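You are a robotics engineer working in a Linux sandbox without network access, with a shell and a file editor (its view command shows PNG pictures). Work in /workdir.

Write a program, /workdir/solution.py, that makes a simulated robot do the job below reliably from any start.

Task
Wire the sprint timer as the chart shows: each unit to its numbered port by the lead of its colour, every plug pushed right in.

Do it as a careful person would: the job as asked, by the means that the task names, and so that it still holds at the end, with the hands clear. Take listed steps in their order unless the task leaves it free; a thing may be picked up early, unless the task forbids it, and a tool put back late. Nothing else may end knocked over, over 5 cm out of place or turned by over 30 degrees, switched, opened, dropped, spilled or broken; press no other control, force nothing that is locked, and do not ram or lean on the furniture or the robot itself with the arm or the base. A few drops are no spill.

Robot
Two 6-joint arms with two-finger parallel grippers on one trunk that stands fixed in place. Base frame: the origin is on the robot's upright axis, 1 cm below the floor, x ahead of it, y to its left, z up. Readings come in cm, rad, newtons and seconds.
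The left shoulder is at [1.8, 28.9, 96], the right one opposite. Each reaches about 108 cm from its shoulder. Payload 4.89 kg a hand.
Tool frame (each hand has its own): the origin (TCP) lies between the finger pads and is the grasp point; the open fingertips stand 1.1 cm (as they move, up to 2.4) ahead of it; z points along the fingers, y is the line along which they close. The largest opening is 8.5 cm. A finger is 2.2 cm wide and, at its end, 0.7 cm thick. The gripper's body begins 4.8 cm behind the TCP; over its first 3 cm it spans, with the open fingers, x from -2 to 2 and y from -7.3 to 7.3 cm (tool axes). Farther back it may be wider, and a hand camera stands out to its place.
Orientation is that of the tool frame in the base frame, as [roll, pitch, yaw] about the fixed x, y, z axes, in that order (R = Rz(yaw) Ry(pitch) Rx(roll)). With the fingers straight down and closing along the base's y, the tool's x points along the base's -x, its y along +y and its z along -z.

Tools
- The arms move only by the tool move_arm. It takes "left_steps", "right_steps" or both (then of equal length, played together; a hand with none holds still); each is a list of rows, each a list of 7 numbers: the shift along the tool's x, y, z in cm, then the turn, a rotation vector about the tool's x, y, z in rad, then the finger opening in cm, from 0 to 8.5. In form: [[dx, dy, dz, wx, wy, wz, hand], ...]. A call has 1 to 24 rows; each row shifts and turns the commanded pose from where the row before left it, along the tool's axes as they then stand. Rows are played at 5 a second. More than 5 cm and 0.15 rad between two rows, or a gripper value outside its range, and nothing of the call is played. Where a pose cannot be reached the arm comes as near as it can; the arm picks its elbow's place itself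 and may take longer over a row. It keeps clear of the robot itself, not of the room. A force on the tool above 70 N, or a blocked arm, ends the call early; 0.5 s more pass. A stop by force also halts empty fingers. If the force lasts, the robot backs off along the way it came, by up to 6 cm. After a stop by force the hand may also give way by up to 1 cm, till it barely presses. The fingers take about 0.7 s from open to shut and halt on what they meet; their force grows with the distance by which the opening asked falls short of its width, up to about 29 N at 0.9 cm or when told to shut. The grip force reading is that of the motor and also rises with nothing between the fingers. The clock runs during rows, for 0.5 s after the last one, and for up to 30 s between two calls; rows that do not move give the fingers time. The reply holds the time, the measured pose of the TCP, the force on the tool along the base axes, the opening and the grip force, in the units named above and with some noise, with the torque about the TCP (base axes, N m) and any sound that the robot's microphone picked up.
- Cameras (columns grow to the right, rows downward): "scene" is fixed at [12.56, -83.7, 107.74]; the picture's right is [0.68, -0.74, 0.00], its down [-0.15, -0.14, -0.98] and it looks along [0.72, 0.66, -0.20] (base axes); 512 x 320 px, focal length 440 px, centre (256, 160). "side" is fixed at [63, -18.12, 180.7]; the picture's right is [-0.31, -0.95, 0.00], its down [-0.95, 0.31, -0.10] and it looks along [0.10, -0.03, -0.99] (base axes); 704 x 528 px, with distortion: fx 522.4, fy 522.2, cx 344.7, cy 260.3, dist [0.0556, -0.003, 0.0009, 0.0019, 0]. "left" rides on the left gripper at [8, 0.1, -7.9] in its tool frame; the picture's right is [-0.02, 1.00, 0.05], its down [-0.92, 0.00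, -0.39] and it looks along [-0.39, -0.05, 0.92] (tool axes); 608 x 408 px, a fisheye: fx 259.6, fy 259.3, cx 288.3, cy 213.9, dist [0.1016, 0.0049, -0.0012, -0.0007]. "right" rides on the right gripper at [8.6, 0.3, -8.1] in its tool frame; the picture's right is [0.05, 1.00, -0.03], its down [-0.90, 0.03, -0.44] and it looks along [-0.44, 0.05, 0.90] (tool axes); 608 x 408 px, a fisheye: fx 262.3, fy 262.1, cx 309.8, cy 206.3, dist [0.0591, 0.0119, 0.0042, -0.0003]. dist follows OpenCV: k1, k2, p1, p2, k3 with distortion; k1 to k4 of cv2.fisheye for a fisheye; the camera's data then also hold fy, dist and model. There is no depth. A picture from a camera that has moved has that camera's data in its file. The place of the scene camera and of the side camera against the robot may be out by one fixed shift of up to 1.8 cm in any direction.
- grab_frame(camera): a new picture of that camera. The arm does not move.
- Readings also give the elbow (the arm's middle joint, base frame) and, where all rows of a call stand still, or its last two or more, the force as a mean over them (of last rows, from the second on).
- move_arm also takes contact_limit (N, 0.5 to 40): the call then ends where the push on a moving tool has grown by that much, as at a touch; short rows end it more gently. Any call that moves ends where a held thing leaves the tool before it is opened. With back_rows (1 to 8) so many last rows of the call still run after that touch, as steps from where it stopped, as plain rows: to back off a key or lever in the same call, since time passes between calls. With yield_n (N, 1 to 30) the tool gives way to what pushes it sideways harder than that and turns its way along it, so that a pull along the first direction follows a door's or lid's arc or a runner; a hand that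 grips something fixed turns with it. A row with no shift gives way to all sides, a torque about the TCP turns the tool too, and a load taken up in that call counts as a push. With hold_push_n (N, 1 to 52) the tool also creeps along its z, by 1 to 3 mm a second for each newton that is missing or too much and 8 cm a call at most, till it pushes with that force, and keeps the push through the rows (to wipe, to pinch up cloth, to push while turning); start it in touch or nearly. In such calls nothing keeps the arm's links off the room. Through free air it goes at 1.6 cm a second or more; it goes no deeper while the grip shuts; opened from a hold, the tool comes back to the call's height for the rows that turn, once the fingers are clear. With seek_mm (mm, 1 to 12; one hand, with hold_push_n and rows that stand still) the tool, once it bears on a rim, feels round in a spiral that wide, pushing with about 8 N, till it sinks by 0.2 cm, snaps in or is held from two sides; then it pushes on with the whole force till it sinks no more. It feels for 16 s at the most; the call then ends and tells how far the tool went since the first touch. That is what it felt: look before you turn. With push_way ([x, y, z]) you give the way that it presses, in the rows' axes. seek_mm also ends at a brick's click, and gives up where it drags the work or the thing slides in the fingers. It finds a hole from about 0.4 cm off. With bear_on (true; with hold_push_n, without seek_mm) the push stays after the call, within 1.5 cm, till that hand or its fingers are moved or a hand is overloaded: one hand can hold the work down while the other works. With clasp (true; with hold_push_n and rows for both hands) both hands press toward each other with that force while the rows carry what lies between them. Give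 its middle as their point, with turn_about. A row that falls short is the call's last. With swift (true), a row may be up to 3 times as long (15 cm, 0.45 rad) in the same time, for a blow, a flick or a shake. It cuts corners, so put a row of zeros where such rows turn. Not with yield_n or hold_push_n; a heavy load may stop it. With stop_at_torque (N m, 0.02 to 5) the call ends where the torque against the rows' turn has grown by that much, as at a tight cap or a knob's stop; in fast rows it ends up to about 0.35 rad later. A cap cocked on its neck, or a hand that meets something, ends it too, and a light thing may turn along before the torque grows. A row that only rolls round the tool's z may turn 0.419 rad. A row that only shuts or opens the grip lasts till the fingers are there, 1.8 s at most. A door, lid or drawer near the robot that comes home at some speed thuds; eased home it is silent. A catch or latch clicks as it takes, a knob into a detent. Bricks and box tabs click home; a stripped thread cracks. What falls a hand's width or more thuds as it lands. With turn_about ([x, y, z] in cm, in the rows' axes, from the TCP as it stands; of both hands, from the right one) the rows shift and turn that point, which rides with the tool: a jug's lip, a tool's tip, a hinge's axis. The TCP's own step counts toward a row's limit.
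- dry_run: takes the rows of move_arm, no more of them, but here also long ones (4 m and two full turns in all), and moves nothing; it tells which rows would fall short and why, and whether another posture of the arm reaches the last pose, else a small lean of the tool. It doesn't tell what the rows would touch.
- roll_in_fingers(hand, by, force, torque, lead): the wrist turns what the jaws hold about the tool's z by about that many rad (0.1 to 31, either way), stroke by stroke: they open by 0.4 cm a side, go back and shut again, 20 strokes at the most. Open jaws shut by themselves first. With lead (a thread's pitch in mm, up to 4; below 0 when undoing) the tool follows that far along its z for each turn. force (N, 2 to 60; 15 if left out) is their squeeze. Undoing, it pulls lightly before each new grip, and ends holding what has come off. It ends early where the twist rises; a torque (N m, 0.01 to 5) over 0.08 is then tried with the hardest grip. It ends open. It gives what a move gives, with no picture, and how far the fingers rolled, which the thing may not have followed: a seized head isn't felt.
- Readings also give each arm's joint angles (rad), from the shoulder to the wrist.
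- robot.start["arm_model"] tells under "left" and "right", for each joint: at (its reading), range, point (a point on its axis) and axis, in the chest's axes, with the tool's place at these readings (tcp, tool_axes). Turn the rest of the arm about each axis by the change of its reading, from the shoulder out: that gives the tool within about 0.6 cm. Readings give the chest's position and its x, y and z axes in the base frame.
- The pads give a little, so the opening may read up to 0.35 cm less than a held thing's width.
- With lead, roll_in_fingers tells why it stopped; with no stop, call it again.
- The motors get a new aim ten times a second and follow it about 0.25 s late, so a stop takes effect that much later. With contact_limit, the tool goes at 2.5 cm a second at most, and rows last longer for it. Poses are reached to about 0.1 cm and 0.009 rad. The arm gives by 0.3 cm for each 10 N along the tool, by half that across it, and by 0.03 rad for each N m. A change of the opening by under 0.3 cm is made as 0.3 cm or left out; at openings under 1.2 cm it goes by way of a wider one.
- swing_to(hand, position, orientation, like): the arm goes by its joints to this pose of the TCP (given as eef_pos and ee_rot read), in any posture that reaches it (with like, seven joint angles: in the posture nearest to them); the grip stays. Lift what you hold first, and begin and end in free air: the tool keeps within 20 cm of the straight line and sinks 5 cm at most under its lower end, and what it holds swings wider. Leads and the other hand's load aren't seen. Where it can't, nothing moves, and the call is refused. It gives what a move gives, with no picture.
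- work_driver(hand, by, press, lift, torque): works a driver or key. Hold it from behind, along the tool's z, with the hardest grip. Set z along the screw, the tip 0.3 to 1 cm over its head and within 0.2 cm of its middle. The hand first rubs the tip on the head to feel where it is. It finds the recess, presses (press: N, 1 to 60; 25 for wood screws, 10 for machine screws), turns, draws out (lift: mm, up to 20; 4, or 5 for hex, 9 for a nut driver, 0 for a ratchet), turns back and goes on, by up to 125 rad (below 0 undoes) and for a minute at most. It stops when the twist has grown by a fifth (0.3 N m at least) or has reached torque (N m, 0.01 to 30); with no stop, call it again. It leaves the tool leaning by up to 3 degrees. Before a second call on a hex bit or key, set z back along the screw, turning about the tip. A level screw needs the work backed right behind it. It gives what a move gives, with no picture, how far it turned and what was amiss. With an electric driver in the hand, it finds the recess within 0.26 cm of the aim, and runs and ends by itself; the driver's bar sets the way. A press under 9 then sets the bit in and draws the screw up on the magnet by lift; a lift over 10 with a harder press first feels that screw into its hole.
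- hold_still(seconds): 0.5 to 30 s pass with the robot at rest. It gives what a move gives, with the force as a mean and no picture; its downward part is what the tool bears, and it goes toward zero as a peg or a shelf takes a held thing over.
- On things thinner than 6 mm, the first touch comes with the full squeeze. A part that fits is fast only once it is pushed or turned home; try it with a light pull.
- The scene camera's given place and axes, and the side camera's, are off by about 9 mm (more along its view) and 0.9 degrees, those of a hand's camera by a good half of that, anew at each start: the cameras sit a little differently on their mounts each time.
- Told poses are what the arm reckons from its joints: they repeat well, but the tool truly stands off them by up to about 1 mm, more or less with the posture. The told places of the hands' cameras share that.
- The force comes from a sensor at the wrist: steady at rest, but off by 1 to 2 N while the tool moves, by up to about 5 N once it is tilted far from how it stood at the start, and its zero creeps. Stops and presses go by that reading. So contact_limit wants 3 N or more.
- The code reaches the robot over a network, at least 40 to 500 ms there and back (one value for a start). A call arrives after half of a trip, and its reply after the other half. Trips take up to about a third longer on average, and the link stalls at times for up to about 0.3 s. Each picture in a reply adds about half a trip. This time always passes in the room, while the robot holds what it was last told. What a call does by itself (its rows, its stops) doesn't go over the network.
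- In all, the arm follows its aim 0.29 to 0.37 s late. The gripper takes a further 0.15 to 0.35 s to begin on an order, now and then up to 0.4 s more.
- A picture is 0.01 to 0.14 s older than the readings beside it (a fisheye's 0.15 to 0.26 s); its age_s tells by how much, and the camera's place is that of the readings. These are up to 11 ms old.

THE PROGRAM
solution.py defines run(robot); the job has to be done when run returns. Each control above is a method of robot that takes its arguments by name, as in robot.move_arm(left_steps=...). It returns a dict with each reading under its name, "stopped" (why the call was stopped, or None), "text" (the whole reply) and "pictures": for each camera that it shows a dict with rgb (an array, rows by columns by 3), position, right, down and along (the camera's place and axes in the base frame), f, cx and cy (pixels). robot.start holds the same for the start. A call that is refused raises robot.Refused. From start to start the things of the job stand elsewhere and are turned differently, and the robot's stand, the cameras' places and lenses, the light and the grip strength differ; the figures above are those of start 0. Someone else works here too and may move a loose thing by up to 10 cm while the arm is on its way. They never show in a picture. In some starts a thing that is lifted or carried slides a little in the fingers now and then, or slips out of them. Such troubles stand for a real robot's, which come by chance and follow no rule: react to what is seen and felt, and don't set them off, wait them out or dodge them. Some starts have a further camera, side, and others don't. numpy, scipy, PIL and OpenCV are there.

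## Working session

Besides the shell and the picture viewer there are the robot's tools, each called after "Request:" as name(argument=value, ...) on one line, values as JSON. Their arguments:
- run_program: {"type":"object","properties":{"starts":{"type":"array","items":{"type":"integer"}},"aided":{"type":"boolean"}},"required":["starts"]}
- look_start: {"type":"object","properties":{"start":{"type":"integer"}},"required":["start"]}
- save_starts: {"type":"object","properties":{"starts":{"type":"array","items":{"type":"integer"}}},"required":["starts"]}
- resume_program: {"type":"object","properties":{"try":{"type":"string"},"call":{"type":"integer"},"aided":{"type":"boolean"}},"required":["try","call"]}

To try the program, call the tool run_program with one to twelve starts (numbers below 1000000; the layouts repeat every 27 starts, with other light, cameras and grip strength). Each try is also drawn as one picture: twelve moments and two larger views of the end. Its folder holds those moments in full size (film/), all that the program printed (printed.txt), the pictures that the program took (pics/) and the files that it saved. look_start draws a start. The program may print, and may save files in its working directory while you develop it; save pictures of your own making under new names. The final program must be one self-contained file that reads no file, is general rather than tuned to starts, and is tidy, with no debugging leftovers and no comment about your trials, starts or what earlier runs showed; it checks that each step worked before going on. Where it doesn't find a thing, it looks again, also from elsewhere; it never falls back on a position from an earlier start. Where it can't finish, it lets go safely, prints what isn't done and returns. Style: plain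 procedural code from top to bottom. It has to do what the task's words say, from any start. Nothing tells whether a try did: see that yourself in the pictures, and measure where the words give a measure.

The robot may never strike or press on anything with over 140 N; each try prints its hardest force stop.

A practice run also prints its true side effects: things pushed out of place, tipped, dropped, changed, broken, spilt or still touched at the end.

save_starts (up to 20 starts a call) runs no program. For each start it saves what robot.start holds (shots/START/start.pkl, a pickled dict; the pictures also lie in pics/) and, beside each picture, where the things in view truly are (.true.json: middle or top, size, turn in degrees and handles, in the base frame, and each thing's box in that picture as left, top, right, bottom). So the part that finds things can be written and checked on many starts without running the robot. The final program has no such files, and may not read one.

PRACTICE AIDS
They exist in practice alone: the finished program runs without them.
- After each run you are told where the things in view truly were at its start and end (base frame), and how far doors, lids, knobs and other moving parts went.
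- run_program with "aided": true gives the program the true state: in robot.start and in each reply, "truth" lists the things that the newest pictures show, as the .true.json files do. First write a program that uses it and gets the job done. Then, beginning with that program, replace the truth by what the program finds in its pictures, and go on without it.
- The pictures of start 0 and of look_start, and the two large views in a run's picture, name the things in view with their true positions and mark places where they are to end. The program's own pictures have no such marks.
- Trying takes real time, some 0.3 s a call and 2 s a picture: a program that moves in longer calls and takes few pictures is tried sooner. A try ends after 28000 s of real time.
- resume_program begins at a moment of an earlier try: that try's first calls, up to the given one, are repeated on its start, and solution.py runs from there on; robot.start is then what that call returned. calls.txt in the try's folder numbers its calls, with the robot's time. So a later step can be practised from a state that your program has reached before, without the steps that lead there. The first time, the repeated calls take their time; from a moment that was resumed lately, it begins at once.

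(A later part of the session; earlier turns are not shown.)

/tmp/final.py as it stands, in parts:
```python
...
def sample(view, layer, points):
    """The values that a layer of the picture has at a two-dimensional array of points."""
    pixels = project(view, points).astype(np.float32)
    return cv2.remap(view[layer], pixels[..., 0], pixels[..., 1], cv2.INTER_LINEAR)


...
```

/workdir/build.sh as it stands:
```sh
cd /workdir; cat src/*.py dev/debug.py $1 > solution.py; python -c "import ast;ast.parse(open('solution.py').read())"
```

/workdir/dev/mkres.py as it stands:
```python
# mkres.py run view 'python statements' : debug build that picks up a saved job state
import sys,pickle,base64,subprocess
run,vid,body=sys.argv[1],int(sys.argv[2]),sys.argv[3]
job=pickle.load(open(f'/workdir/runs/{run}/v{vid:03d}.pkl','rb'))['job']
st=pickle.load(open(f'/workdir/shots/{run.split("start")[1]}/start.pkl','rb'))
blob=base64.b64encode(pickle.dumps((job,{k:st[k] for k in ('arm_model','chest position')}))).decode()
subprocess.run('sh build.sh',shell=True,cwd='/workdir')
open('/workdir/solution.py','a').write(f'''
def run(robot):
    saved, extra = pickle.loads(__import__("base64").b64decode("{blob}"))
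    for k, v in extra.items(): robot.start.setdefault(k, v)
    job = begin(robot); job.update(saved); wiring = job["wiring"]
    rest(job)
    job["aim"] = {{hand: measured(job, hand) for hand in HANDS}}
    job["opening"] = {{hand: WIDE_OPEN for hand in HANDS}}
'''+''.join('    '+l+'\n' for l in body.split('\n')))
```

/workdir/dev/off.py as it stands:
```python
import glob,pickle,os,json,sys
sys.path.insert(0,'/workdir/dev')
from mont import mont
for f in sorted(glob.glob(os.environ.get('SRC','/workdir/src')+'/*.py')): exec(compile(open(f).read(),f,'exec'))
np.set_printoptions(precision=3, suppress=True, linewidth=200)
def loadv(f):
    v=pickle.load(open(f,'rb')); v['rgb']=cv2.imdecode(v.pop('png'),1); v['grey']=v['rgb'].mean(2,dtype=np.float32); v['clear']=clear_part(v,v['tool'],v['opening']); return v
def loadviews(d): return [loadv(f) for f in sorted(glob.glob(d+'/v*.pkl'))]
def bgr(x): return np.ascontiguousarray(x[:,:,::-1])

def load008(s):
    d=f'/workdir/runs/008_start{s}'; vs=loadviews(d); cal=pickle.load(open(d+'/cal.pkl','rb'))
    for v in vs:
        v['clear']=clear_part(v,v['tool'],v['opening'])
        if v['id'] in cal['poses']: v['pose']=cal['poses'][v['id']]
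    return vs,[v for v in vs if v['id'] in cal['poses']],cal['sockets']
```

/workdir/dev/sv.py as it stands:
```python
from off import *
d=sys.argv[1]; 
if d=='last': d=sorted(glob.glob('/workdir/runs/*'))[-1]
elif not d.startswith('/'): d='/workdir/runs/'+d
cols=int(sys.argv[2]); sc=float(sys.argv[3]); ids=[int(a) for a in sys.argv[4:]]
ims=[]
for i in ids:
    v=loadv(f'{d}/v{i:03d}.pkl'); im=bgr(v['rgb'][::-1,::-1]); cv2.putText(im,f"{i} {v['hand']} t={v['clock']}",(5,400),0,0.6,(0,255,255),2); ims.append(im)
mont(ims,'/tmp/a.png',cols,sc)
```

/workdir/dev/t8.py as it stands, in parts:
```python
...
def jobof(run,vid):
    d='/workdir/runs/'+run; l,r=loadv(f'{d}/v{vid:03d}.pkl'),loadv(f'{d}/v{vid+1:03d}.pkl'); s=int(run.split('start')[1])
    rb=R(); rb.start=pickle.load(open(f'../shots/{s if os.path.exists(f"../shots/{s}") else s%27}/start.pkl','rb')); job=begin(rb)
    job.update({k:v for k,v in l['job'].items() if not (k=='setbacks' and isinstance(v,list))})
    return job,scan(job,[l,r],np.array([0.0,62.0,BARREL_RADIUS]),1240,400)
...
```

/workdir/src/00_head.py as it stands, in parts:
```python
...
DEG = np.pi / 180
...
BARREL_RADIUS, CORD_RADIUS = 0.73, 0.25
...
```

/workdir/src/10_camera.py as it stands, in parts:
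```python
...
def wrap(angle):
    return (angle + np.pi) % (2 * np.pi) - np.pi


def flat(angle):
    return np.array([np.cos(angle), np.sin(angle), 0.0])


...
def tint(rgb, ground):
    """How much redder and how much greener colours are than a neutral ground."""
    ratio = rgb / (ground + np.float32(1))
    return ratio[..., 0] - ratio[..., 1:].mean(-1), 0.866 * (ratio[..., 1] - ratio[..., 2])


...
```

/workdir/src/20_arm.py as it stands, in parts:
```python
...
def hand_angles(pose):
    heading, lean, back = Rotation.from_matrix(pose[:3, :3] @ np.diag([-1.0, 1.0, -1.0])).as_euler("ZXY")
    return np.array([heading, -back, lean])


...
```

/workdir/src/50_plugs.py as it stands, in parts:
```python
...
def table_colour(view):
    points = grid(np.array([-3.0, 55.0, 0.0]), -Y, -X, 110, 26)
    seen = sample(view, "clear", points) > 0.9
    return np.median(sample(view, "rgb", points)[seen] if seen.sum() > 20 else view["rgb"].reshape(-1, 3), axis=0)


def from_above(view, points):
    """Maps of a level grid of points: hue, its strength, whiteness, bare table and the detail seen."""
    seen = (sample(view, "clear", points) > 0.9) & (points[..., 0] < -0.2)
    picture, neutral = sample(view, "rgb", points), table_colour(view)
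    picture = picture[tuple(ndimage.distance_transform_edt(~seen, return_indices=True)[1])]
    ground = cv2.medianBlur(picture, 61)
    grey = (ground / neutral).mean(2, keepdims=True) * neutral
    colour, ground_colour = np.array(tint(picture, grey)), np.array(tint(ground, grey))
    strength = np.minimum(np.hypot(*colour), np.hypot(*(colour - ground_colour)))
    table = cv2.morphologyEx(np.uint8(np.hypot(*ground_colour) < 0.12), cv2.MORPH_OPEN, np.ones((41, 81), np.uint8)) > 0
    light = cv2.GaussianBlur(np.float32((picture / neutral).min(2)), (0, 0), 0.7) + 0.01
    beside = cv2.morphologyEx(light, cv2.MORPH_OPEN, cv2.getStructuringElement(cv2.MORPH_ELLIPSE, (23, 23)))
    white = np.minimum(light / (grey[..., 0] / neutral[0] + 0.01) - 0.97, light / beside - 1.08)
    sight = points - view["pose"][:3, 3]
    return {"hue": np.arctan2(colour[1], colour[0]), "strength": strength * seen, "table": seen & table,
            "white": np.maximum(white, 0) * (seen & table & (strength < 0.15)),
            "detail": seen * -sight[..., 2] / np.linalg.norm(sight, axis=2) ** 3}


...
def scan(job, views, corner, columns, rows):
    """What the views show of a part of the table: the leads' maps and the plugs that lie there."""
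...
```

```bash
cd /workdir && cut -c1-250 runs/027_start103/log.txt
```

```text
{0: 'orange', 6: 'orange', 11: 'green'} {0, 11, 6} {'left': array([-18.958,  29.359,  15.457]), 'right': array([-20.052, -51.961,  29.962])}
   mv l ok travel 8.0 miss=0.07 t=2215.5 p=[-20.04, 51.94, 30.02] a=[0.0, 0.3, -0.1] F=[-0.5, -0.5, 1.1] w=8.48 g=0.1  
   mv r ok travel  miss=0.07 t=2220.6 p=[-3.05, 6.83, 10.98] a=[-0.2, 19.9, 0.2] F=[0.4, 0.1, -0.1] w=8.52 g=0.0  
   look 1 right socket_gap 2221.7
GAP 0.11,0.01,-1,s0.54
   mv r ok travel  miss=0.12 t=2224.6 p=[-1.03, 6.77, 11.06] a=[-0.2, 10.1, -0.2] F=[0.2, 0.1, -0.4] w=8.52 g=0.0  
   look 2 right socket_gap 2225.7
GAP 0.03,0.03,-1,s0.43
   mv r ok travel 8.0 miss=0.08 t=2229.7 p=[-3.39, 6.84, 15.57] a=[-0.1, 12.0, -0.1] F=[0.7, -0.1, -0.3] w=2.96 g=0.1  
   mv r ok travel 8.0 miss=0.06 t=2233.1 p=[-3.4, 6.83, 8.84] a=[-0.1, 11.9, -0.1] F=[0.4, 0.5, 0.0] w=2.96 g=0.0  
   mv r ok take 6 miss=0.06 t=2236.3 p=[-2.83, 6.82, 5.85] a=[-0.2, 11.9, -0.2] F=[-0.2, 0.2, 0.9] w=2.96 g=0.4  
   mv r ok grip  miss=0.12 t=2237.9 p=[-2.84, 6.84, 5.76] a=[-0.1, 11.9, -0.1] F=[0.2, 1.1, -0.1] w=1.45 g=32.1  
TAKE w1.45
   mv r ok push_home  miss=0.12 t=2238.8 p=[-2.85, 6.84, 5.76] a=[-0.1, 11.9, -0.1] F=[-0.2, 1.1, -0.1] w=1.45 g=31.8  
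   mv r ok push_home  miss=0.36 t=2239.9 p=[-2.83, 6.88, 5.73] a=[-0.2, 11.4, -0.3] F=[-9.8, -1.4, 1.1] w=1.45 g=32.3  
   mv r ok push_home  miss=0.59 t=2241.1 p=[-2.76, 6.9, 5.7] a=[-0.2, 11.0, -0.4] F=[-16.7, -2.0, 0.8] w=1.45 g=31.2  
   mv r ok push_home  miss=0.83 t=2242.2 p=[-2.71, 6.9, 5.69] a=[-0.2, 10.7, -0.4] F=[-22.3, -1.9, 1.8] w=1.45 g=32.0  
   mv r ok push_home  miss=1.02 t=2243.4 p=[-2.59, 6.87, 5.65] a=[-0.3, 10.4, -0.5] F=[-28.6, -5.3, 2.9] w=1.51 g=32.2  
   mv r ok push_home  miss=1.12 t=2244.5 p=[-2.39, 6.86, 5.62] a=[-0.3, 10.2, -0.6] F=[-32.2, -6.6, 1.8] w=1.51 g=31.8  
   mv r ok push_home  miss=1.21 t=2245.7 p=[-2.18, 6.86, 5.59] a=[-0.3, 10.1, -0.6] F=[-34.2, -6.8, 1.9] w=1.51 g=31.4  
   mv r ok push_home  miss=1.28 t=2246.8 p=[-1.94, 6.87, 5.59] a=[-0.4, 10.1, -0.7] F=[-35.8, -6.7, 2.0] w=1.51 g=31.9  
   mv r ok push_home  miss=0.49 t=2247.7 p=[-1.99, 6.85, 5.59] a=[-0.3, 11.1, -0.3] F=[-10.8, -0.3, -0.2] w=1.51 g=32.0  
   mv r ok grip  miss=0.47 t=2249.5 p=[-2.0, 6.87, 5.63] a=[-0.5, 11.0, -0.3] F=[0.2, 1.1, 0.6] w=2.99 g=0.1  
   mv r ok let_go 16.0 miss=0.09 t=2251.4 p=[-2.14, 6.86, 8.75] a=[0.2, 12.2, 0.0] F=[0.1, 0.4, -0.8] w=2.99 g=0.0  
   mv r ok let_go 5 miss=0.06 t=2254.9 p=[-2.19, 6.84, 15.46] a=[0.2, 12.2, 0.0] F=[0.5, 0.3, -0.5] w=2.99 g=0.0  
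   mv r ok travel 8.0 miss=0.04 t=2256.8 p=[-2.97, 6.85, 15.48] a=[0.1, 19.9, -0.1] F=[0.8, 0.3, 0.1] w=8.48 g=0.2  
   mv r ok travel 8.0 miss=0.04 t=2259.4 p=[-2.99, 6.9, 11.0] a=[0.1, 19.9, -0.1] F=[0.7, 0.7, 0.4] w=8.48 g=0.2  
   look 3 right socket_gap 2260.5
GAP 0.03,0.04,-1,s0.65
   mv r ok travel 8.0 miss=0.05 t=2264.4 p=[-5.28, 6.86, 15.49] a=[0.2, 12.1, 0.1] F=[0.7, 0.1, -0.2] w=2.96 g=0.0  
   mv r ok travel 8.0 miss=0.04 t=2267.8 p=[-5.3, 6.85, 8.77] a=[0.2, 12.0, 0.1] F=[0.5, 0.3, -0.2] w=2.96 g=0.0  
   mv r ok take 6 miss=0.08 t=2270.1 p=[-4.65, 6.84, 5.8] a=[0.2, 12.0, 0.1] F=[-0.1, 0.3, 0.5] w=2.96 g=0.0  
   mv r ok grip  miss=0.10 t=2271.7 p=[-4.7, 6.82, 5.77] a=[0.1, 11.9, 0.1] F=[-1.8, -1.2, -0.1] w=0.71 g=31.9  
TAKE w0.71
   mv r ok push_home  miss=0.10 t=2272.6 p=[-4.7, 6.82, 5.77] a=[0.0, 11.9, -0.0] F=[-1.7, -1.4, 0.0] w=0.71 g=31.9  
   mv r ok push_home  miss=0.30 t=2273.8 p=[-4.67, 6.82, 5.75] a=[0.1, 11.5, -0.1] F=[-10.3, -2.9, 0.3] w=0.71 g=31.8  
   mv r ok push_home  miss=0.56 t=2274.9 p=[-4.64, 6.83, 5.74] a=[0.1, 11.2, -0.1] F=[-18.4, -4.1, 1.7] w=0.71 g=31.7  
   mv r ok push_home  miss=0.84 t=2276.1 p=[-4.62, 6.87, 5.75] a=[0.1, 10.8, -0.2] F=[-23.9, -5.5, 1.3] w=0.71 g=31.7  
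   mv r ok push_home  miss=1.11 t=2277.2 p=[-4.59, 6.87, 5.74] a=[0.1, 10.4, -0.3] F=[-32.8, -7.1, 3.9] w=0.77 g=31.9  
   mv r ok push_home  miss=1.33 t=2278.3 p=[-4.52, 6.87, 5.74] a=[0.2, 10.0, -0.4] F=[-40.4, -8.7, 3.3] w=0.77 g=31.8  
   mv r ok push_home  miss=1.58 t=2279.5 p=[-4.47, 6.88, 5.72] a=[0.2, 9.7, -0.5] F=[-46.8, -9.4, 5.2] w=0.77 g=31.8  
   mv r ok push_home  miss=1.85 t=2280.6 p=[-4.44, 6.88, 5.72] a=[0.3, 9.3, -0.5] F=[-55.8, -10.9, 6.6] w=0.77 g=31.7  
   mv r ok push_home  miss=0.57 t=2281.6 p=[-4.53, 6.87, 5.69] a=[0.3, 11.1, 0.0] F=[-17.5, -2.4, -0.2] w=0.77 g=31.6  
   mv r ok grip  miss=0.60 t=2283.8 p=[-4.58, 6.89, 5.73] a=[0.2, 11.1, 0.0] F=[-0.1, 0.9, -0.5] w=3.04 g=0.0  
   mv r ok let_go 16.0 miss=0.08 t=2285.7 p=[-4.59, 6.84, 8.73] a=[0.1, 11.8, -0.1] F=[0.4, 0.3, -0.7] w=3.04 g=0.1  
   mv r ok let_go 5 miss=0.11 t=2289.1 p=[-4.56, 6.82, 15.42] a=[0.1, 11.8, -0.1] F=[0.4, 1.0, -0.7] w=3.04 g=0.1  
   mv r ok travel 8.0 miss=0.10 t=2291.7 p=[-2.92, 6.86, 15.45] a=[0.2, 19.9, 0.1] F=[0.6, 0.5, 0.0] w=8.52 g=0.1  
   mv r ok travel 8.0 miss=0.09 t=2294.2 p=[-2.92, 6.85, 10.97] a=[0.2, 19.9, 0.1] F=[0.6, 0.1, 0.2] w=8.52 g=0.0  
   look 4 right socket_gap 2295.3
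GAP 0.13,-0.00,-1,s0.73
{0: 'orange', 6: 'orange', 11: 'green', 7: 'green'} {0, 11, 6, 7}
```

View /workdir/runs/027_start103/film.png

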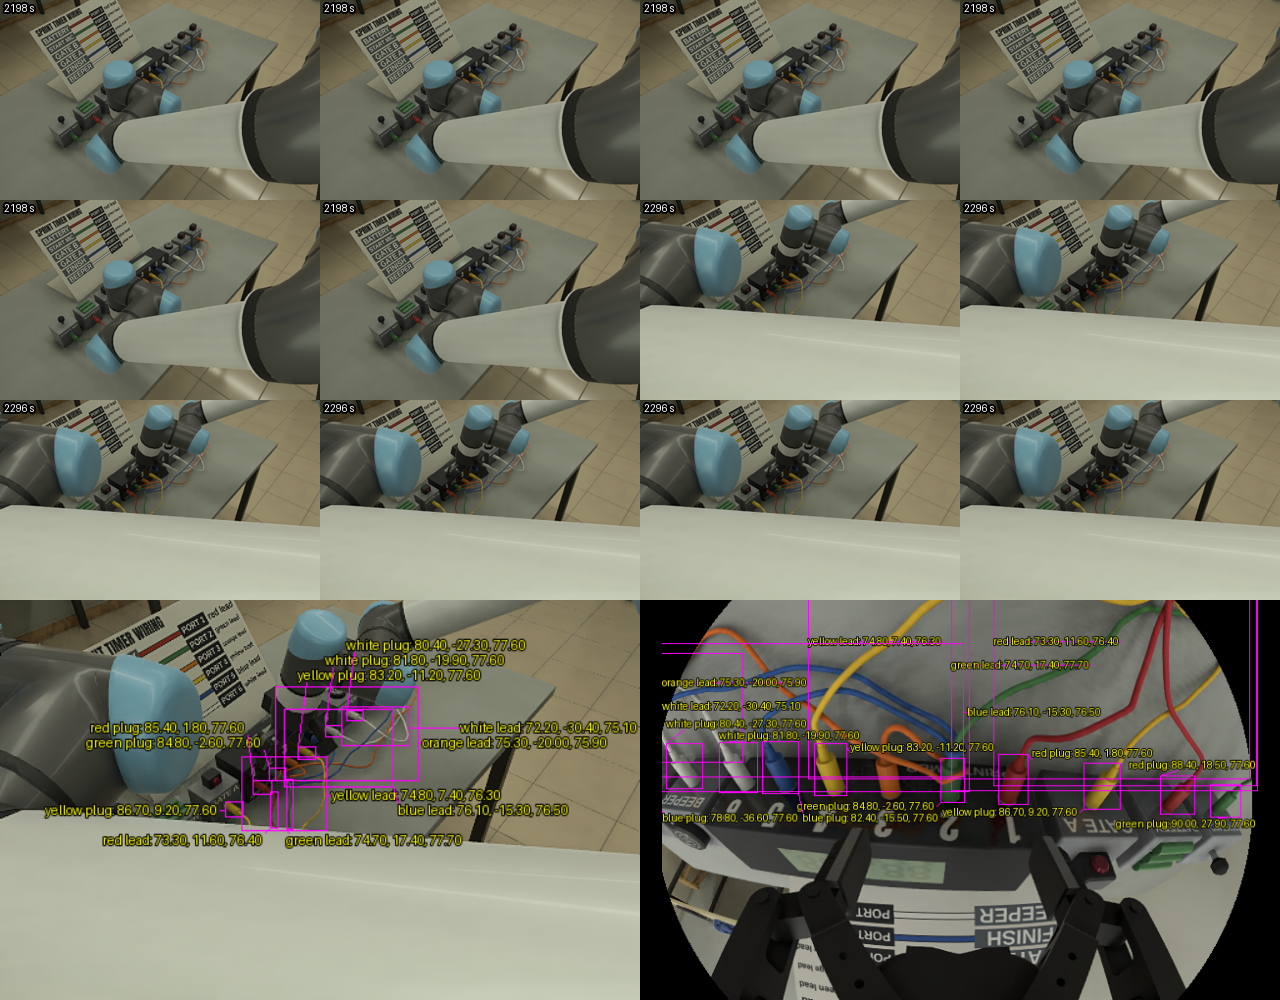

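```bash
cd /workdir && grep -n "look 10[0-3] \|look 5[0-5] " runs/017_start114/log.txt; tail -3 runs/017_start114/log.txt | cut -c1-250; wc -l runs/017_start114/calls.txt; tail -5 runs/017_start114/calls.txt; ls runs/017_start114 | tail -3
```

```text
224:   look 50 right overview 481.0
228:   look 51 left close_look 491.3
239:   look 52 left overview 515.9
240:   look 53 right overview 517.0
245:   look 54 left overview 522.7
246:   look 55 right overview 523.9
494:   look 100 right overview 1051.2
498:   look 101 left close_look 1060.8
501:   look 102 left overview 1068.5
502:   look 103 right overview 1069.7
GAP 0.00,-0.02,-0,s0.94
END ['the white lead at its unit', 'the white lead at its port'] {'red': 1, 'orange': 0, 'yellow': 0, 'green': 2, 'blue': 3, 'white': 26} 1144.5 cpu 84
   mv l ok travel  miss=0.25 t=1147.4 p=[-20.19, 51.94, 30.15] a=[-0.1, 0.4, 0.0] F=[-0.1, -0.8, -0.2] w=8.5 g=0.1  
592 runs/017_start114/calls.txt
588 1141.5 s grab_frame
589 1143.5 s move_arm
590 1144.5 s hold_still
591 1144.6 s grab_frame
592 1147.4 s move_arm
v121.pkl
v122.pkl
v123.pkl
```

```bash
cd /workdir && python dev/mkres.py 017_start114 123 'job["near_cords"]=set()
job["setbacks"]=dict.fromkeys(HUES,0)
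log(job["plugged"], job["home"])
wire_leads(job, wiring)
log(job["plugged"], job["home"], job["setbacks"])
for hand in HANDS: park(job, hand)'
```

```text
(no output)
```

Request:
resume_program(try="017_start114", call=592)

```text
start 114: the program ran to its end; ended at 1933 s after 266 calls; force stops 0; side effects: none; picture: runs/028_start114/film.png
truly, at the start (base frame, cm): green lead middle [60.2, -6.6, 74.1]; green plug middle [57.0, 10.9, 74.5], turned 5.0 degrees; green plug middle [60.3, 10.3, 74.5], turned 1.0 degrees; red lead middle [57.0, 52.6, 74.1]; red plug middle [58.6, 35.2, 74.5], turned -168.0 degrees; red plug middle [62.6, 36.1, 74.5], turned -168.0 degrees; yellow lead middle [48.1, 48.5, 74.1]; yellow plug middle [49.5, 31.2, 74.5], turned -169.0 degrees; yellow plug middle [53.4, 32.0, 74.5], turned -169.0 degrees; white lead middle [79.2, 8.0, 74.1]; white plug middle [72.8, 23.2, 74.5], turned 32.0 degrees; white plug middle [76.2, 25.4, 74.5], turned 32.0 degrees; blue lead middle [65.1, 52.4, 74.1]; blue plug middle [67.8, 35.2, 74.5], turned -165.0 degrees; blue plug middle [71.7, 36.2, 74.5], turned -165.0 degrees; orange lead middle [64.2, 0.4, 74.1]
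truly, at the end (base frame, cm): green lead middle [63.8, 41.8, 75.6]; green plug middle [69.4, 65.2, 77.8], turned -75.0 degrees; green plug middle [77.2, 35.3, 77.8], turned -75.0 degrees; red lead middle [61.5, 48.6, 75.4]; red plug middle [76.2, 39.6, 77.8], turned -76.0 degrees; red plug middle [71.9, 56.1, 77.8], turned -75.0 degrees; yellow lead middle [60.9, 35.7, 75.3]; yellow plug middle [79.4, 26.8, 77.8], turned -76.0 degrees; yellow plug middle [74.2, 46.9, 77.8], turned -76.0 degrees; white lead middle [66.1, 13.8, 75.6]; white plug middle [81.6, 18.3, 77.8], turned -76.0 degrees; white plug middle [83.5, 11.0, 77.8], turned -75.0 degrees; blue lead middle [69.0, 10.3, 75.4]; blue plug middle [80.5, 22.6, 77.8], turned -75.0 degrees; blue plug middle [85.9, 1.9, 77.8], turned -76.0 degrees; orange lead middle [69.8, 6.8, 75.1]
```

```bash
cd /workdir/dev && python lg.py 028 | cut -c1-2500; grep -c . ../runs/028_start114/log.txt; grep -v "^   " ../runs/028_start114/log.txt | cut -c1-200
```

```text
== 028_start114
 {0: 'orange', 6: 'orange', 11: 'green', 7: 'green', 1: 'blue', 4: 'blue', 9: 'yellow', 5: 'yellow', 8: 'red', 10: 'red'} {0, 1, 4, 5, 6, 7, 8, 9, 10, 11}
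v2 white none CORD None CORD white(-9,-31,-60) r shift c12 o0.0 (0,0,0) CORD white(-7,-32,5) r shift c12 o0.0 (0,0,0) w0.27 NO:drag
v5 white(-7,-11,72)s0.90>3 l FIRM c0 o-0.3 (0,12,-8) w1.40 FIT 0.00,-0.07,3,s0.89 NO:enter NO:enter(seek1.87) SNAP-18
v14 white none CORD white(-8,-28,42) r shift c20 o0.0 (0,0,0) d-4 CORD white(-8,-28,42) r shift c17 o0.0 (0,0,0) d-4 w0.27 NO:drag
v17 white(-4,-15,81)s1.01>2 l shift c12 o-0.7 (0,0,-15) w1.40 LAY (-15,-5,117)
v20 white(-11,-2,72)s0.88>2 l shift c21 o0.1 (0,0,0) d-4
v23 white(-11,-2,72)s0.89>2 l shift c23 o-3.0 (0,0,0) d-4
v26 white none CORD white(-17,-10,22) l shift c14 o0.0 (0,0,0) d-4 CORD white(-15,-8,37) l shift c24 o0.0 (0,0,0) d-4 w0.31 NO:drag
v29 white(-13,-5,69)s0.88>2 l shift c20 o-3.0 (0,0,0) d-4
v32 white(-13,-5,69)s0.88>2 l shift c20 o3.6 (0,0,0) d5
v35 white none CORD white(-17,-11,39) l shift c18 o0.0 (0,0,0) d-4 CORD white(-17,-11,39) l shift c23 o0.0 (0,0,0) d-4 w0.31 NO:drag
v38 white none CORD white(-27,-15,-11) l shift c18 o0.0 (0,0,0) d-4 CORD white(-27,-15,-16) l shift c17 o0.0 (0,0,0) d-4 w0.27
v41 white(-14,-8,78)s0.76>2 l FIRM c20 o-0.7 (0,12,0) w1.40 FIT 0.26,-0.03,-3,s0.68 FIT 0.16,0.00,0,s0.62 NO:enter NO:enter(seek1.32) g-0.11s0.9 w1.40 SNAP-24 g0.11s0.9 {0: 'orange', 6: 'orange', 11: 'green', 7: 'green', 1: 'blue', 4: 'blue', 9: 'yellow', 5: 'yellow', 8: 'red', 10: 'red', 3: 'white', 2: 'white'} {0, 1, 2, 3, 4, 5, 6, 7, 8, 9, 10, 11} {'red': 0, 'orange': 0, 'yellow': 0, 'green': 0, 'blue': 0, 'white': 10}
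262
{0: 'orange', 6: 'orange', 11: 'green', 7: 'green', 1: 'blue', 4: 'blue', 9: 'yellow', 5: 'yellow', 8: 'red', 10: 'red'} {0, 1, 4, 5, 6, 7, 8, 9, 10, 11}
CHOICE white none | red(-14,23,-54)s0.64 white(-3,-2,90)s0.56
CORD None
CORD white(-9,-31,-60)s0.00>None r shift c12 o0.0 (0,0,0) d-0
CORD white(-7,-32,5)s0.00>None r shift c12 o0.0 (0,0,0) d-0
TAKE w0.27
CHOICE white(-7,-11,72)s0.99>3 l FIRM c-27 o-0.3 (0,12,-8) d-0 | red(-14,23,-54)s0.63 white(-2,-10,102)s1.03 white(-7,-11,72)s0.99
PLAN white(-7,-11,72)s0.90>3 l FIRM c0 o-0.3 (0,12,-8) d-0
TAKE w1.40
FIT 0.00,-0.07,3,s0.89
CHOICE white none | red(-14,23,-51)s0.62 red(-2,11,-18)s0.59 orange(-2,1,-12)s0.67 yellow(-2,19,-6)s0.69 green(-2,6,18)s0.58 green(-11,3,-18)s0.56 blue(-2,-5,9)s0.63 blue(-2,-29,-12)s0.63 white(-2,-10
CORD white(-8,-28,42)s0.00>None r shift c20 o0.0 (0,0,0) d-4
CORD white(-8,-28,42)s0.00>None r shift c17 o0.0 (0,0,0) d-4
TAKE w0.27
CHOICE white(-4,-15,78)s0.99>2 l shift c-36 o-0.3 (0,0,-22) d-0 | red(-14,23,-54)s0.65 white(-4,-15,78)s0.99
PLAN white(-4,-15,81)s1.01>2 l shift c12 o-0.7 (0,0,-15) d-0
TAKE w1.40
LAY (-15,-5,117)
CHOICE white(-11,-2,72)s0.88>2 l shift c21 o0.1 (0,0,0) d-4 | red(-14,23,-54)s0.64 white(-11,-2,72)s0.88 white(-11,-4,-102)s0.68 white(-9,-6,141)s0.56
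CHOICE white(-11,-2,72)s0.89>2 l shift c23 o-3.0 (0,0,0) d-4 | red(-14,23,-54)s0.65 red(-15,24,126)s0.60 white(-11,-2,72)s0.89 white(-11,-4,-102)s0.68 white(-9,-6,-24)s0.56
CHOICE white none | red(-14,23,-54)s0.63 white(-11,-2,72)s0.88 white(-11,-4,-102)s0.68 white(-9,-6,141)s0.56
CORD white(-17,-10,22)s0.00>None l shift c14 o0.0 (0,0,0) d-4
CORD white(-15,-8,37)s0.00>None l shift c24 o0.0 (0,0,0) d-4
TAKE w0.31
CHOICE white(-13,-5,69)s0.88>2 l shift c20 o-3.0 (0,0,0) d-4 | red(-15,24,-51)s0.56 orange(-11,-1,81)s0.55 white(-13,-5,69)s0.88
CHOICE white(-13,-5,69)s0.88>2 l shift c20 o3.6 (0,0,0) d5 | red(-15,24,-51)s0.58 white(-13,-5,69)s0.88
CHOICE white none | red(-15,24,-48)s0.58 white(-13,-5,69)s0.88
CORD white(-17,-11,39)s0.00>None l shift c18 o0.0 (0,0,0) d-4
CORD white(-17,-11,39)s0.00>None l shift c23 o0.0 (0,0,0) d-4
TAKE w0.31
CHOICE white none | red(-15,24,-48)s0.58 white(-13,-5,69)s0.89
CORD white(-27,-15,-11)s0.00>None l shift c18 o0.0 (0,0,0) d-4
CORD white(-27,-15,-16)s0.00>None l shift c17 o0.0 (0,0,0) d-4
TAKE w0.27
CHOICE white(-14,-8,78)s0.92>2 l FIRM c-19 o-0.7 (0,12,0) d-0 | red(-15,24,-51)s0.59 white(-14,-8,78)s0.92
PLAN white(-14,-8,78)s0.76>2 l FIRM c20 o-0.7 (0,12,0) d-0
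TAKE w1.40
FIT 0.26,-0.03,-3,s0.68
FIT 0.16,0.00,0,s0.62
GAP -0.11,-0.04,-1,s0.92
TAKE w1.40
GAP 0.11,0.04,1,s0.95
{0: 'orange', 6: 'orange', 11: 'green', 7: 'green', 1: 'blue', 4: 'blue', 9: 'yellow', 5: 'yellow', 8: 'red', 10: 'red', 3: 'white', 2: 'white'} {0, 1, 2, 3, 4, 5, 6, 7, 8, 9, 10, 11} {'red': 0, 'oran
```

```bash
cd /workdir/dev && grep -n "look" ../runs/028_start114/log.txt | sed -n 18,34p; python sv.py 028_start114 2 1.3 20 21 29 30
```

```text
94:   look 18 left close_look 1413.3
108:   look 19 left overview 1459.3
109:   look 20 right overview 1460.5
113:   look 21 left close_look 1474.8
116:   look 22 left overview 1487.8
117:   look 23 right overview 1489.0
121:   look 24 left close_look 1503.3
124:   look 25 left overview 1516.4
125:   look 26 right overview 1517.6
130:   look 27 left close_look 1537.2
147:   look 28 left overview 1584.2
148:   look 29 right overview 1585.3
152:   look 30 left close_look 1600.5
156:   look 31 left overview 1615.1
157:   look 32 right overview 1616.2
161:   look 33 left close_look 1631.5
164:   look 34 left overview 1645.0
```

View /tmp/a.png

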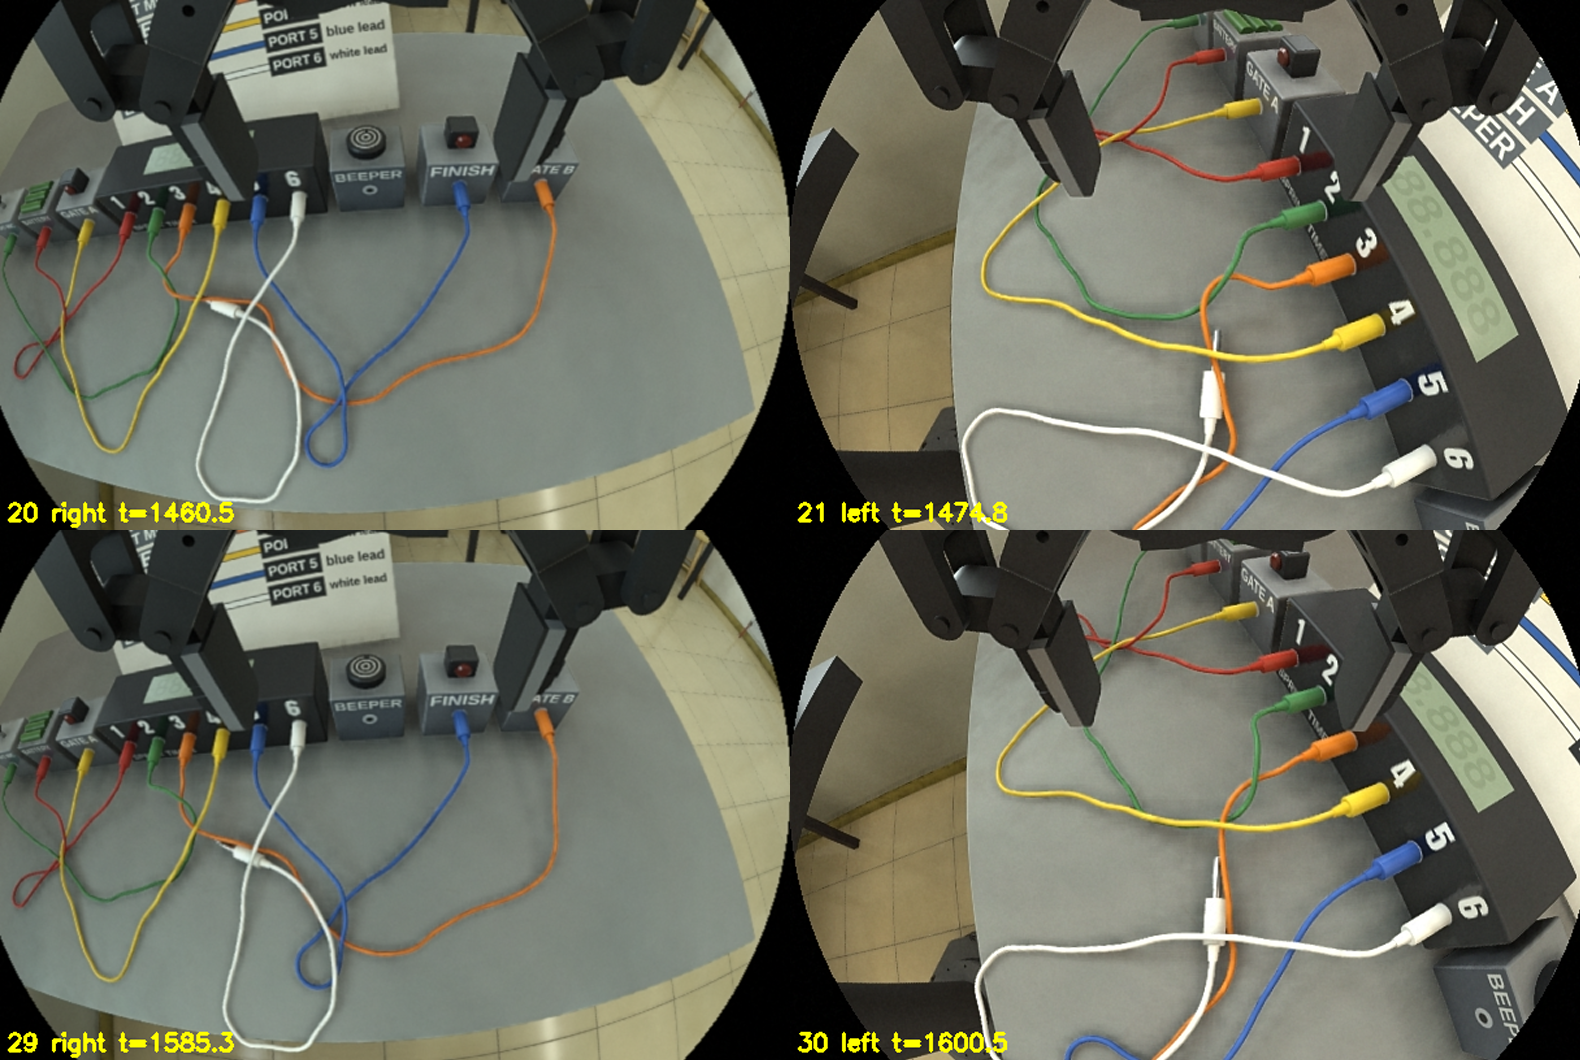

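```bash
cd /workdir/dev && cat t8.py | head -40; cat > t40.py <<'E'
from t8 import *
import sys
run='028_start114'
outs=[]
for vid,place in ((21,(-11,-2)),(30,(-13,-5)),(42,(-14,-8))):
    job,v=jobof(run,vid)
    p=np.r_[place,BARREL_RADIUS]
    t=scan(job,[v],p+12*(X+Y),240,240)
    print(vid,job['palette'][v['hand']],[(q['colour'],q['place'].round(1),round(q['heading']/DEG),round(q['score'],2)) for q in t['plugs'] if q['colour']=='white'])
    top=from_above(v,t['points'])
    rgb=sample(v,'rgb',t['points'])
    g=lambda a:np.repeat(np.uint8(np.clip(a,0,1)*255)[...,None],3,2)
    outs.append(np.hstack([rgb,g(t['layers']['white']),g(top['white']),g(top['strength']*3),g(top['table']*1.)]))
cv2.imwrite('/tmp/a.png',cv2.resize(np.vstack(outs)[...,::-1],None,fx=1.4,fy=1.4))
E
python t40.py
```

```text
# offline check of the planning on saved overviews
from off import *
import time
class R: pass
def jobof(run,vid):
    d='/workdir/runs/'+run; l,r=loadv(f'{d}/v{vid:03d}.pkl'),loadv(f'{d}/v{vid+1:03d}.pkl'); s=int(run.split('start')[1])
    rb=R(); rb.start=pickle.load(open(f'../shots/{s if os.path.exists(f"../shots/{s}") else s%27}/start.pkl','rb')); job=begin(rb)
    job.update({k:v for k,v in l['job'].items() if not (k=='setbacks' and isinstance(v,list))})
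    return job,scan(job,[l,r],np.array([0.0,62.0,BARREL_RADIUS]),1240,400)
W={'red':[10,8],'green':[11,7],'orange':[0,6],'yellow':[9,5],'blue':[1,4],'white':[2,3]}
def pl(p): return f"{p['colour']}({p['place'][0]:.0f},{p['place'][1]:.0f},{p['heading']/DEG:.0f})s{p.get('score',0):.2f}"
def pt(plan): return plan and f"{pl(plan['thing'])}>{plan['index']} {plan['hand'][0]} {plan['firm']} c{plan['cost']:.0f} o{plan['offset']} {plan['angles']} d{plan['draw']:.0f}"
if __name__=='__main__':
  for run,vid in (('009_start2',17),('009_start9',17),('009_start16',17),('009_start23',17),('009_start2',37),('009_start2',94)):
    t=time.time(); job,table=jobof(run,vid); print(run,vid,' '.join(pl(p) for p in table['plugs']))
    cs=[c for c in W if not set(W[c])<=set(job['plugged'])]; order=[]; rest=list(cs)
    while rest: c=next_lead(job,table,W,rest); order.append(c); rest.remove(c)
    for c in order:
        plan=choose_plug(job,table,c,W[c]); print('  ',c,pt(plan),len(cord_spots(table,c)),round(time.time()-t,1))
        if plan and not plan['firm']: p=free_place(job,table,plan,held_plug(plan['pose'],plan['thing']['place'])); print('     lay',p[:3,3],hand_angles(p)/DEG)
        if not plan: a=job['sockets'][W[c][1]]; print('     cord',pt(best_cord_grip(job,table,c,None,lambda place: place[0]-0.5*np.linalg.norm(place-a))))Traceback (most recent call last):
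  File "/workdir/dev/t40.py", line 8, in <module>
    t=scan(job,[v],p+12*(X+Y),240,240)
  File "/workdir/src/50_plugs.py", line 103, in scan
    tops = [from_above(view, points) for view in views]
            ~~~~~~~~~~^^^^^^^^^^^^^^
  File "/workdir/src/50_plugs.py", line 13, in from_above
    seen = (sample(view, "clear", points) > 0.9) & (points[..., 0] < -0.2)
            ~~~~~~^^^^^^^^^^^^^^^^^^^^^^^
  File "/workdir/src/10_camera.py", line 65, in sample
    pixels = project(view, points).astype(np.float32)
             ~~~~~~~^^^^^^^^^^^^^^
  File "/workdir/src/10_camera.py", line 34, in project
    x, y, z = np.moveaxis((points - view["pose"][:3, 3]) @ view["pose"][:3, :3], -1, 0)
                                    ~~~~^^^^^^^^
KeyError: 'pose'
```

```bash
cd /workdir/dev && sed -i "s/job,v=jobof(run,vid)/job,_=jobof(run,vid); v=loadv(f'..\/runs\/{run}\/v{vid:03d}.pkl')/" t40.py && python t40.py
```

```text
21 {'shift': np.float64(0.06981317007977318), 'red': np.float32(0.9947933), 'orange': np.float32(0.9744741), 'yellow': np.float32(1.0919042), 'green': np.float32(0.375968), 'blue': np.float32(0.82944113), 'white': np.float32(0.19982263)} []
30 {'shift': np.float64(0.06981317007977318), 'red': np.float32(0.9947933), 'orange': np.float32(0.9744741), 'yellow': np.float32(1.0919042), 'green': np.float32(0.375968), 'blue': np.float32(0.82944113), 'white': np.float32(0.19982263)} [('white', array([-13.2,  -5.2,   0.7]), 69, 0.58), ('white', array([-9.8, -7.7,  0.7]), 144, 0.57), ('white', array([ -5.6, -10.7,   0.7]), -36, 0.56), ('white', array([-7.1, -9.3,  0.7]), -24, 0.56)]
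42 {'shift': np.float64(0.06981317007977318), 'red': np.float32(0.9947933), 'orange': np.float32(0.9744741), 'yellow': np.float32(1.0919042), 'green': np.float32(0.375968), 'blue': np.float32(0.82944113), 'white': np.float32(0.19982263)} [('white', array([-14.4,  -8.2,   0.7]), 78, 0.75), ('white', array([ -3.5, -10.8,   0.7]), -18, 0.63), ('white', array([-15.5, -12.9,   0.7]), -105, 0.59), ('white', array([-10.8,  -7.9,   0.7]), -6, 0.57)]
```

View /tmp/a.png

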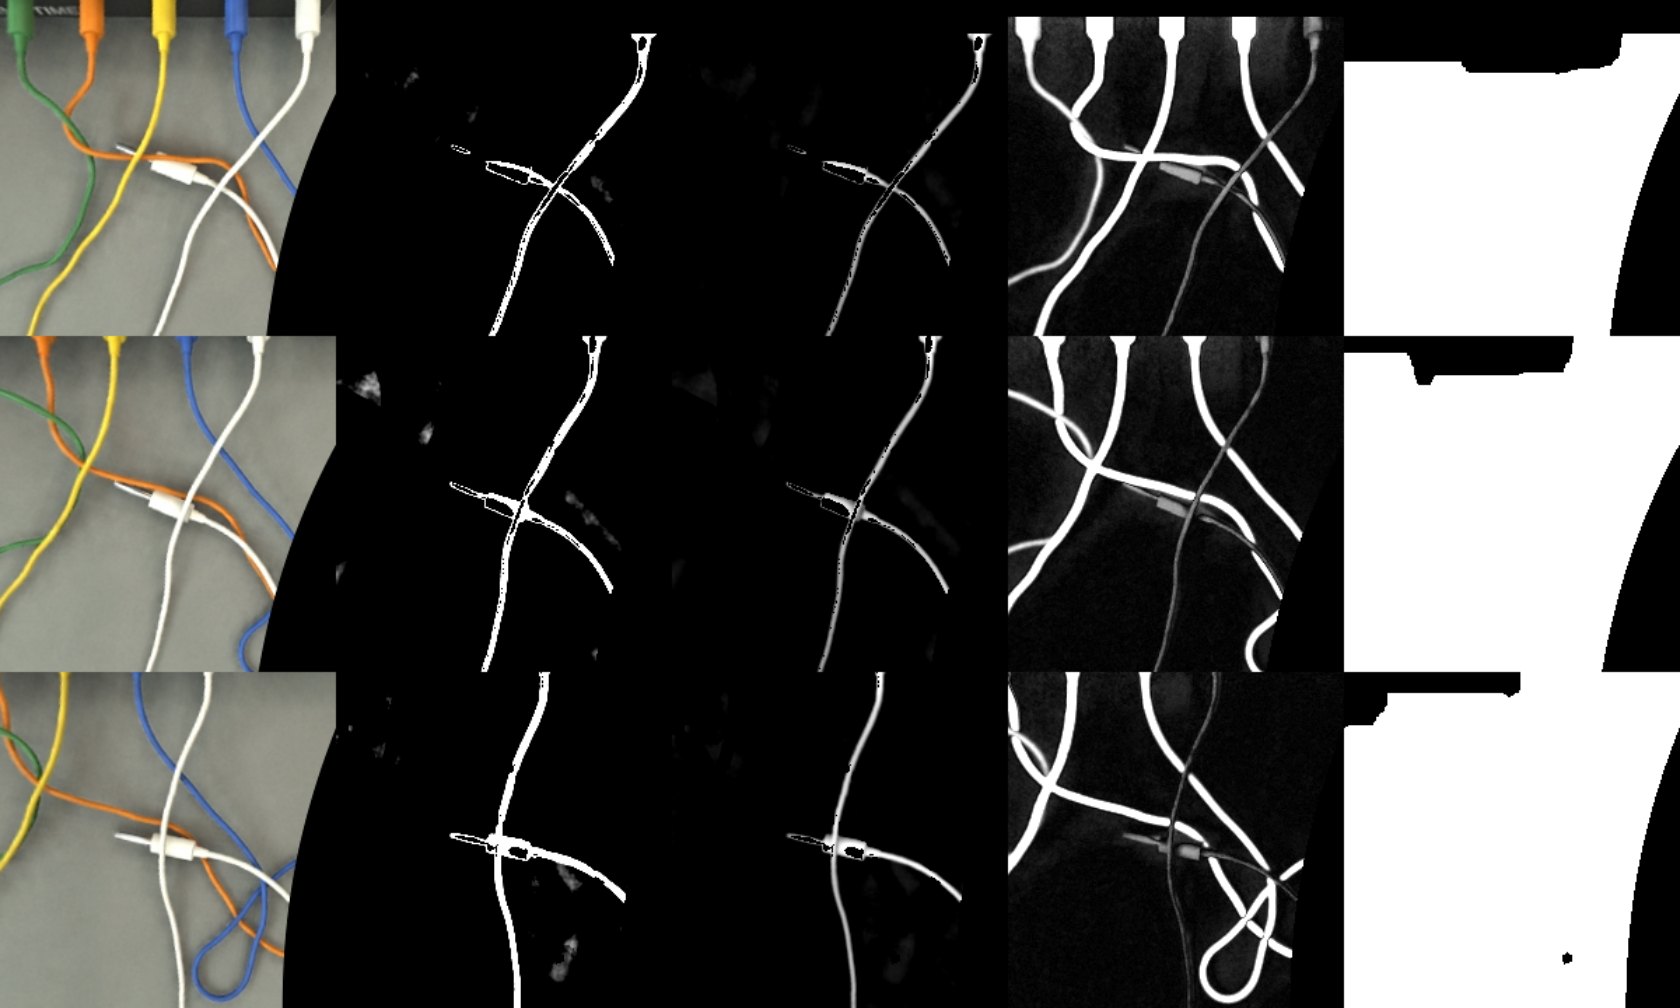

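```bash
cd /workdir/dev && grep -n "def tint" -A8 ../src/10_camera.py; cat off.py; ls -d ../runs/01[3-7]_* ../runs/028*; nproc
cat > t41.py <<'E'
import off
from off import *
import glob,multiprocessing as mp
G=from_above.__globals__
old=from_above
def new(view, points):
    seen = (sample(view, "clear", points) > 0.9) & (points[..., 0] < -0.2)
    picture, neutral = sample(view, "rgb", points), table_colour(view)
    picture = picture[tuple(ndimage.distance_transform_edt(~seen, return_indices=True)[1])]
    ground = cv2.medianBlur(picture, 61)
    grey = (ground / neutral).mean(2, keepdims=True) * neutral
    colour, ground_colour = np.array(tint(picture, grey)), np.array(tint(ground, grey))
    strength = np.minimum(np.hypot(*colour), np.hypot(*(colour - ground_colour)))
    table = cv2.morphologyEx(np.uint8(np.hypot(*ground_colour) < 0.12), cv2.MORPH_OPEN, np.ones((41, 81), np.uint8)) > 0
    light = cv2.GaussianBlur(np.float32((picture / neutral).min(2)), (0, 0), 0.7) + 0.01
    beside = cv2.morphologyEx(light, cv2.MORPH_OPEN, cv2.getStructuringElement(cv2.MORPH_ELLIPSE, (23, 23)))
    lighter = light / (grey[..., 0] / neutral[0] + 0.01)
    strength = strength / np.maximum(lighter, 1) ** 2
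    white = np.minimum(lighter - 0.97, light / beside - 1.08)
    sight = points - view["pose"][:3, 3]
    return {"hue": np.arctan2(colour[1], colour[0]), "strength": strength * seen, "table": seen & table,
            "white": np.maximum(white, 0) * (seen & table & (strength < 0.15)),
            "detail": seen * -sight[..., 2] / np.linalg.norm(sight, axis=2) ** 3}
def one(f):
    v=loadv(f)
    if v['by']!='close_look': return None
    job=v['job']; h=hand_angles(v['tool'])[0]
    p=v['tool'][:3,3]-6*flat(h); p[2]=BARREL_RADIUS
    res=[]
    for fn in (old,new):
        G['from_above']=fn
        t=scan(job,[v],p+12*(X+Y),240,240)
        res.append([q for q in t['plugs']])
    return f,p,res
if __name__=='__main__':
    fs=sorted(glob.glob('../runs/01[3457]_*/v*.pkl')+glob.glob('../runs/028*/v*.pkl'))
    with mp.Pool(4) as P: R=[r for r in P.map(one,fs,8) if r]
    print(len(R))
    for f,p,(a,b) in R:
        for src,dst,tag in ((a,b,'old'),(b,a,'new')):
            for q in src:
                if q['score']<0.65: continue
                m=[r for r in dst if r['colour']==q['colour'] and np.linalg.norm(r['place']-q['place'])<0.3 and abs(wrap(r['heading']-q['heading']))<0.15]
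                if not m or m[0]['score']<q['score']-0.04: print(f[8:],tag,q['colour'],round(np.linalg.norm(q['place']-p),1),round(q['score'],2),m and round(m[0]['score'],2))
E
time python t41.py
```

```text
103:def tint(rgb, ground):
104-    """How much redder and how much greener colours are than a neutral ground."""
105-    ratio = rgb / (ground + np.float32(1))
106-    return ratio[..., 0] - ratio[..., 1:].mean(-1), 0.866 * (ratio[..., 1] - ratio[..., 2])
107-
108-
109-def peaks(score, least, size):
110-    """Local maxima of a score map as (column, row, score), best first, to a part of a cell."""
111-    top = (score >= cv2.dilate(score, np.ones((size, size), np.uint8))) & (score > least)
import glob,pickle,os,json,sys
sys.path.insert(0,'/workdir/dev')
from mont import mont
for f in sorted(glob.glob(os.environ.get('SRC','/workdir/src')+'/*.py')): exec(compile(open(f).read(),f,'exec'))
np.set_printoptions(precision=3, suppress=True, linewidth=200)
def loadv(f):
    v=pickle.load(open(f,'rb')); v['rgb']=cv2.imdecode(v.pop('png'),1); v['grey']=v['rgb'].mean(2,dtype=np.float32); v['clear']=clear_part(v,v['tool'],v['opening']); return v
def loadviews(d): return [loadv(f) for f in sorted(glob.glob(d+'/v*.pkl'))]
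def bgr(x): return np.ascontiguousarray(x[:,:,::-1])

def load008(s):
    d=f'/workdir/runs/008_start{s}'; vs=loadviews(d); cal=pickle.load(open(d+'/cal.pkl','rb'))
    for v in vs:
        v['clear']=clear_part(v,v['tool'],v['opening'])
        if v['id'] in cal['poses']: v['pose']=cal['poses'][v['id']]
    return vs,[v for v in vs if v['id'] in cal['poses']],cal['sockets']
../runs/013_start7
../runs/014_start15
../runs/014_start17
../runs/014_start18
../runs/014_start19
../runs/014_start21
../runs/014_start24
../runs/014_start25
../runs/014_start26
../runs/015_start28
../runs/015_start29
../runs/015_start30
../runs/015_start34
../runs/015_start36
../runs/015_start43
../runs/015_start44
../runs/015_start47
../runs/015_start50
../runs/015_start54
../runs/016_start100
../runs/016_start101
../runs/016_start102
../runs/016_start103
../runs/016_start104
../runs/016_start105
../runs/016_start106
../runs/016_start107
../runs/016_start113
../runs/016_start114
../runs/016_start115
../runs/016_start125
../runs/017_start103
../runs/017_start114
../runs/028_start114
2
439
015_start34/v048.pkl old white 11.5 0.81 []
015_start34/v048.pkl new white 11.2 0.83 []
015_start50/v063.pkl new white 1.9 0.72 []
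015_start50/v066.pkl new white 0.9 0.67 0.62
028_start114/v006.pkl new white 0.1 0.98 0.9
028_start114/v021.pkl new white 0.4 0.93 []
028_start114/v024.pkl new white 0.4 0.93 []
028_start114/v027.pkl new white 9.7 0.96 []
028_start114/v027.pkl new white 8.1 0.67 []
028_start114/v030.pkl new white 0.2 0.9 []
028_start114/v033.pkl new white 0.3 0.91 0.57
028_start114/v036.pkl old white 6.2 0.7 []
028_start114/v036.pkl new white 7.2 0.9 []
028_start114/v042.pkl new white 0.2 0.92 0.75
real	2m59.975s
user	5m51.331s
sys	0m3.095s
```

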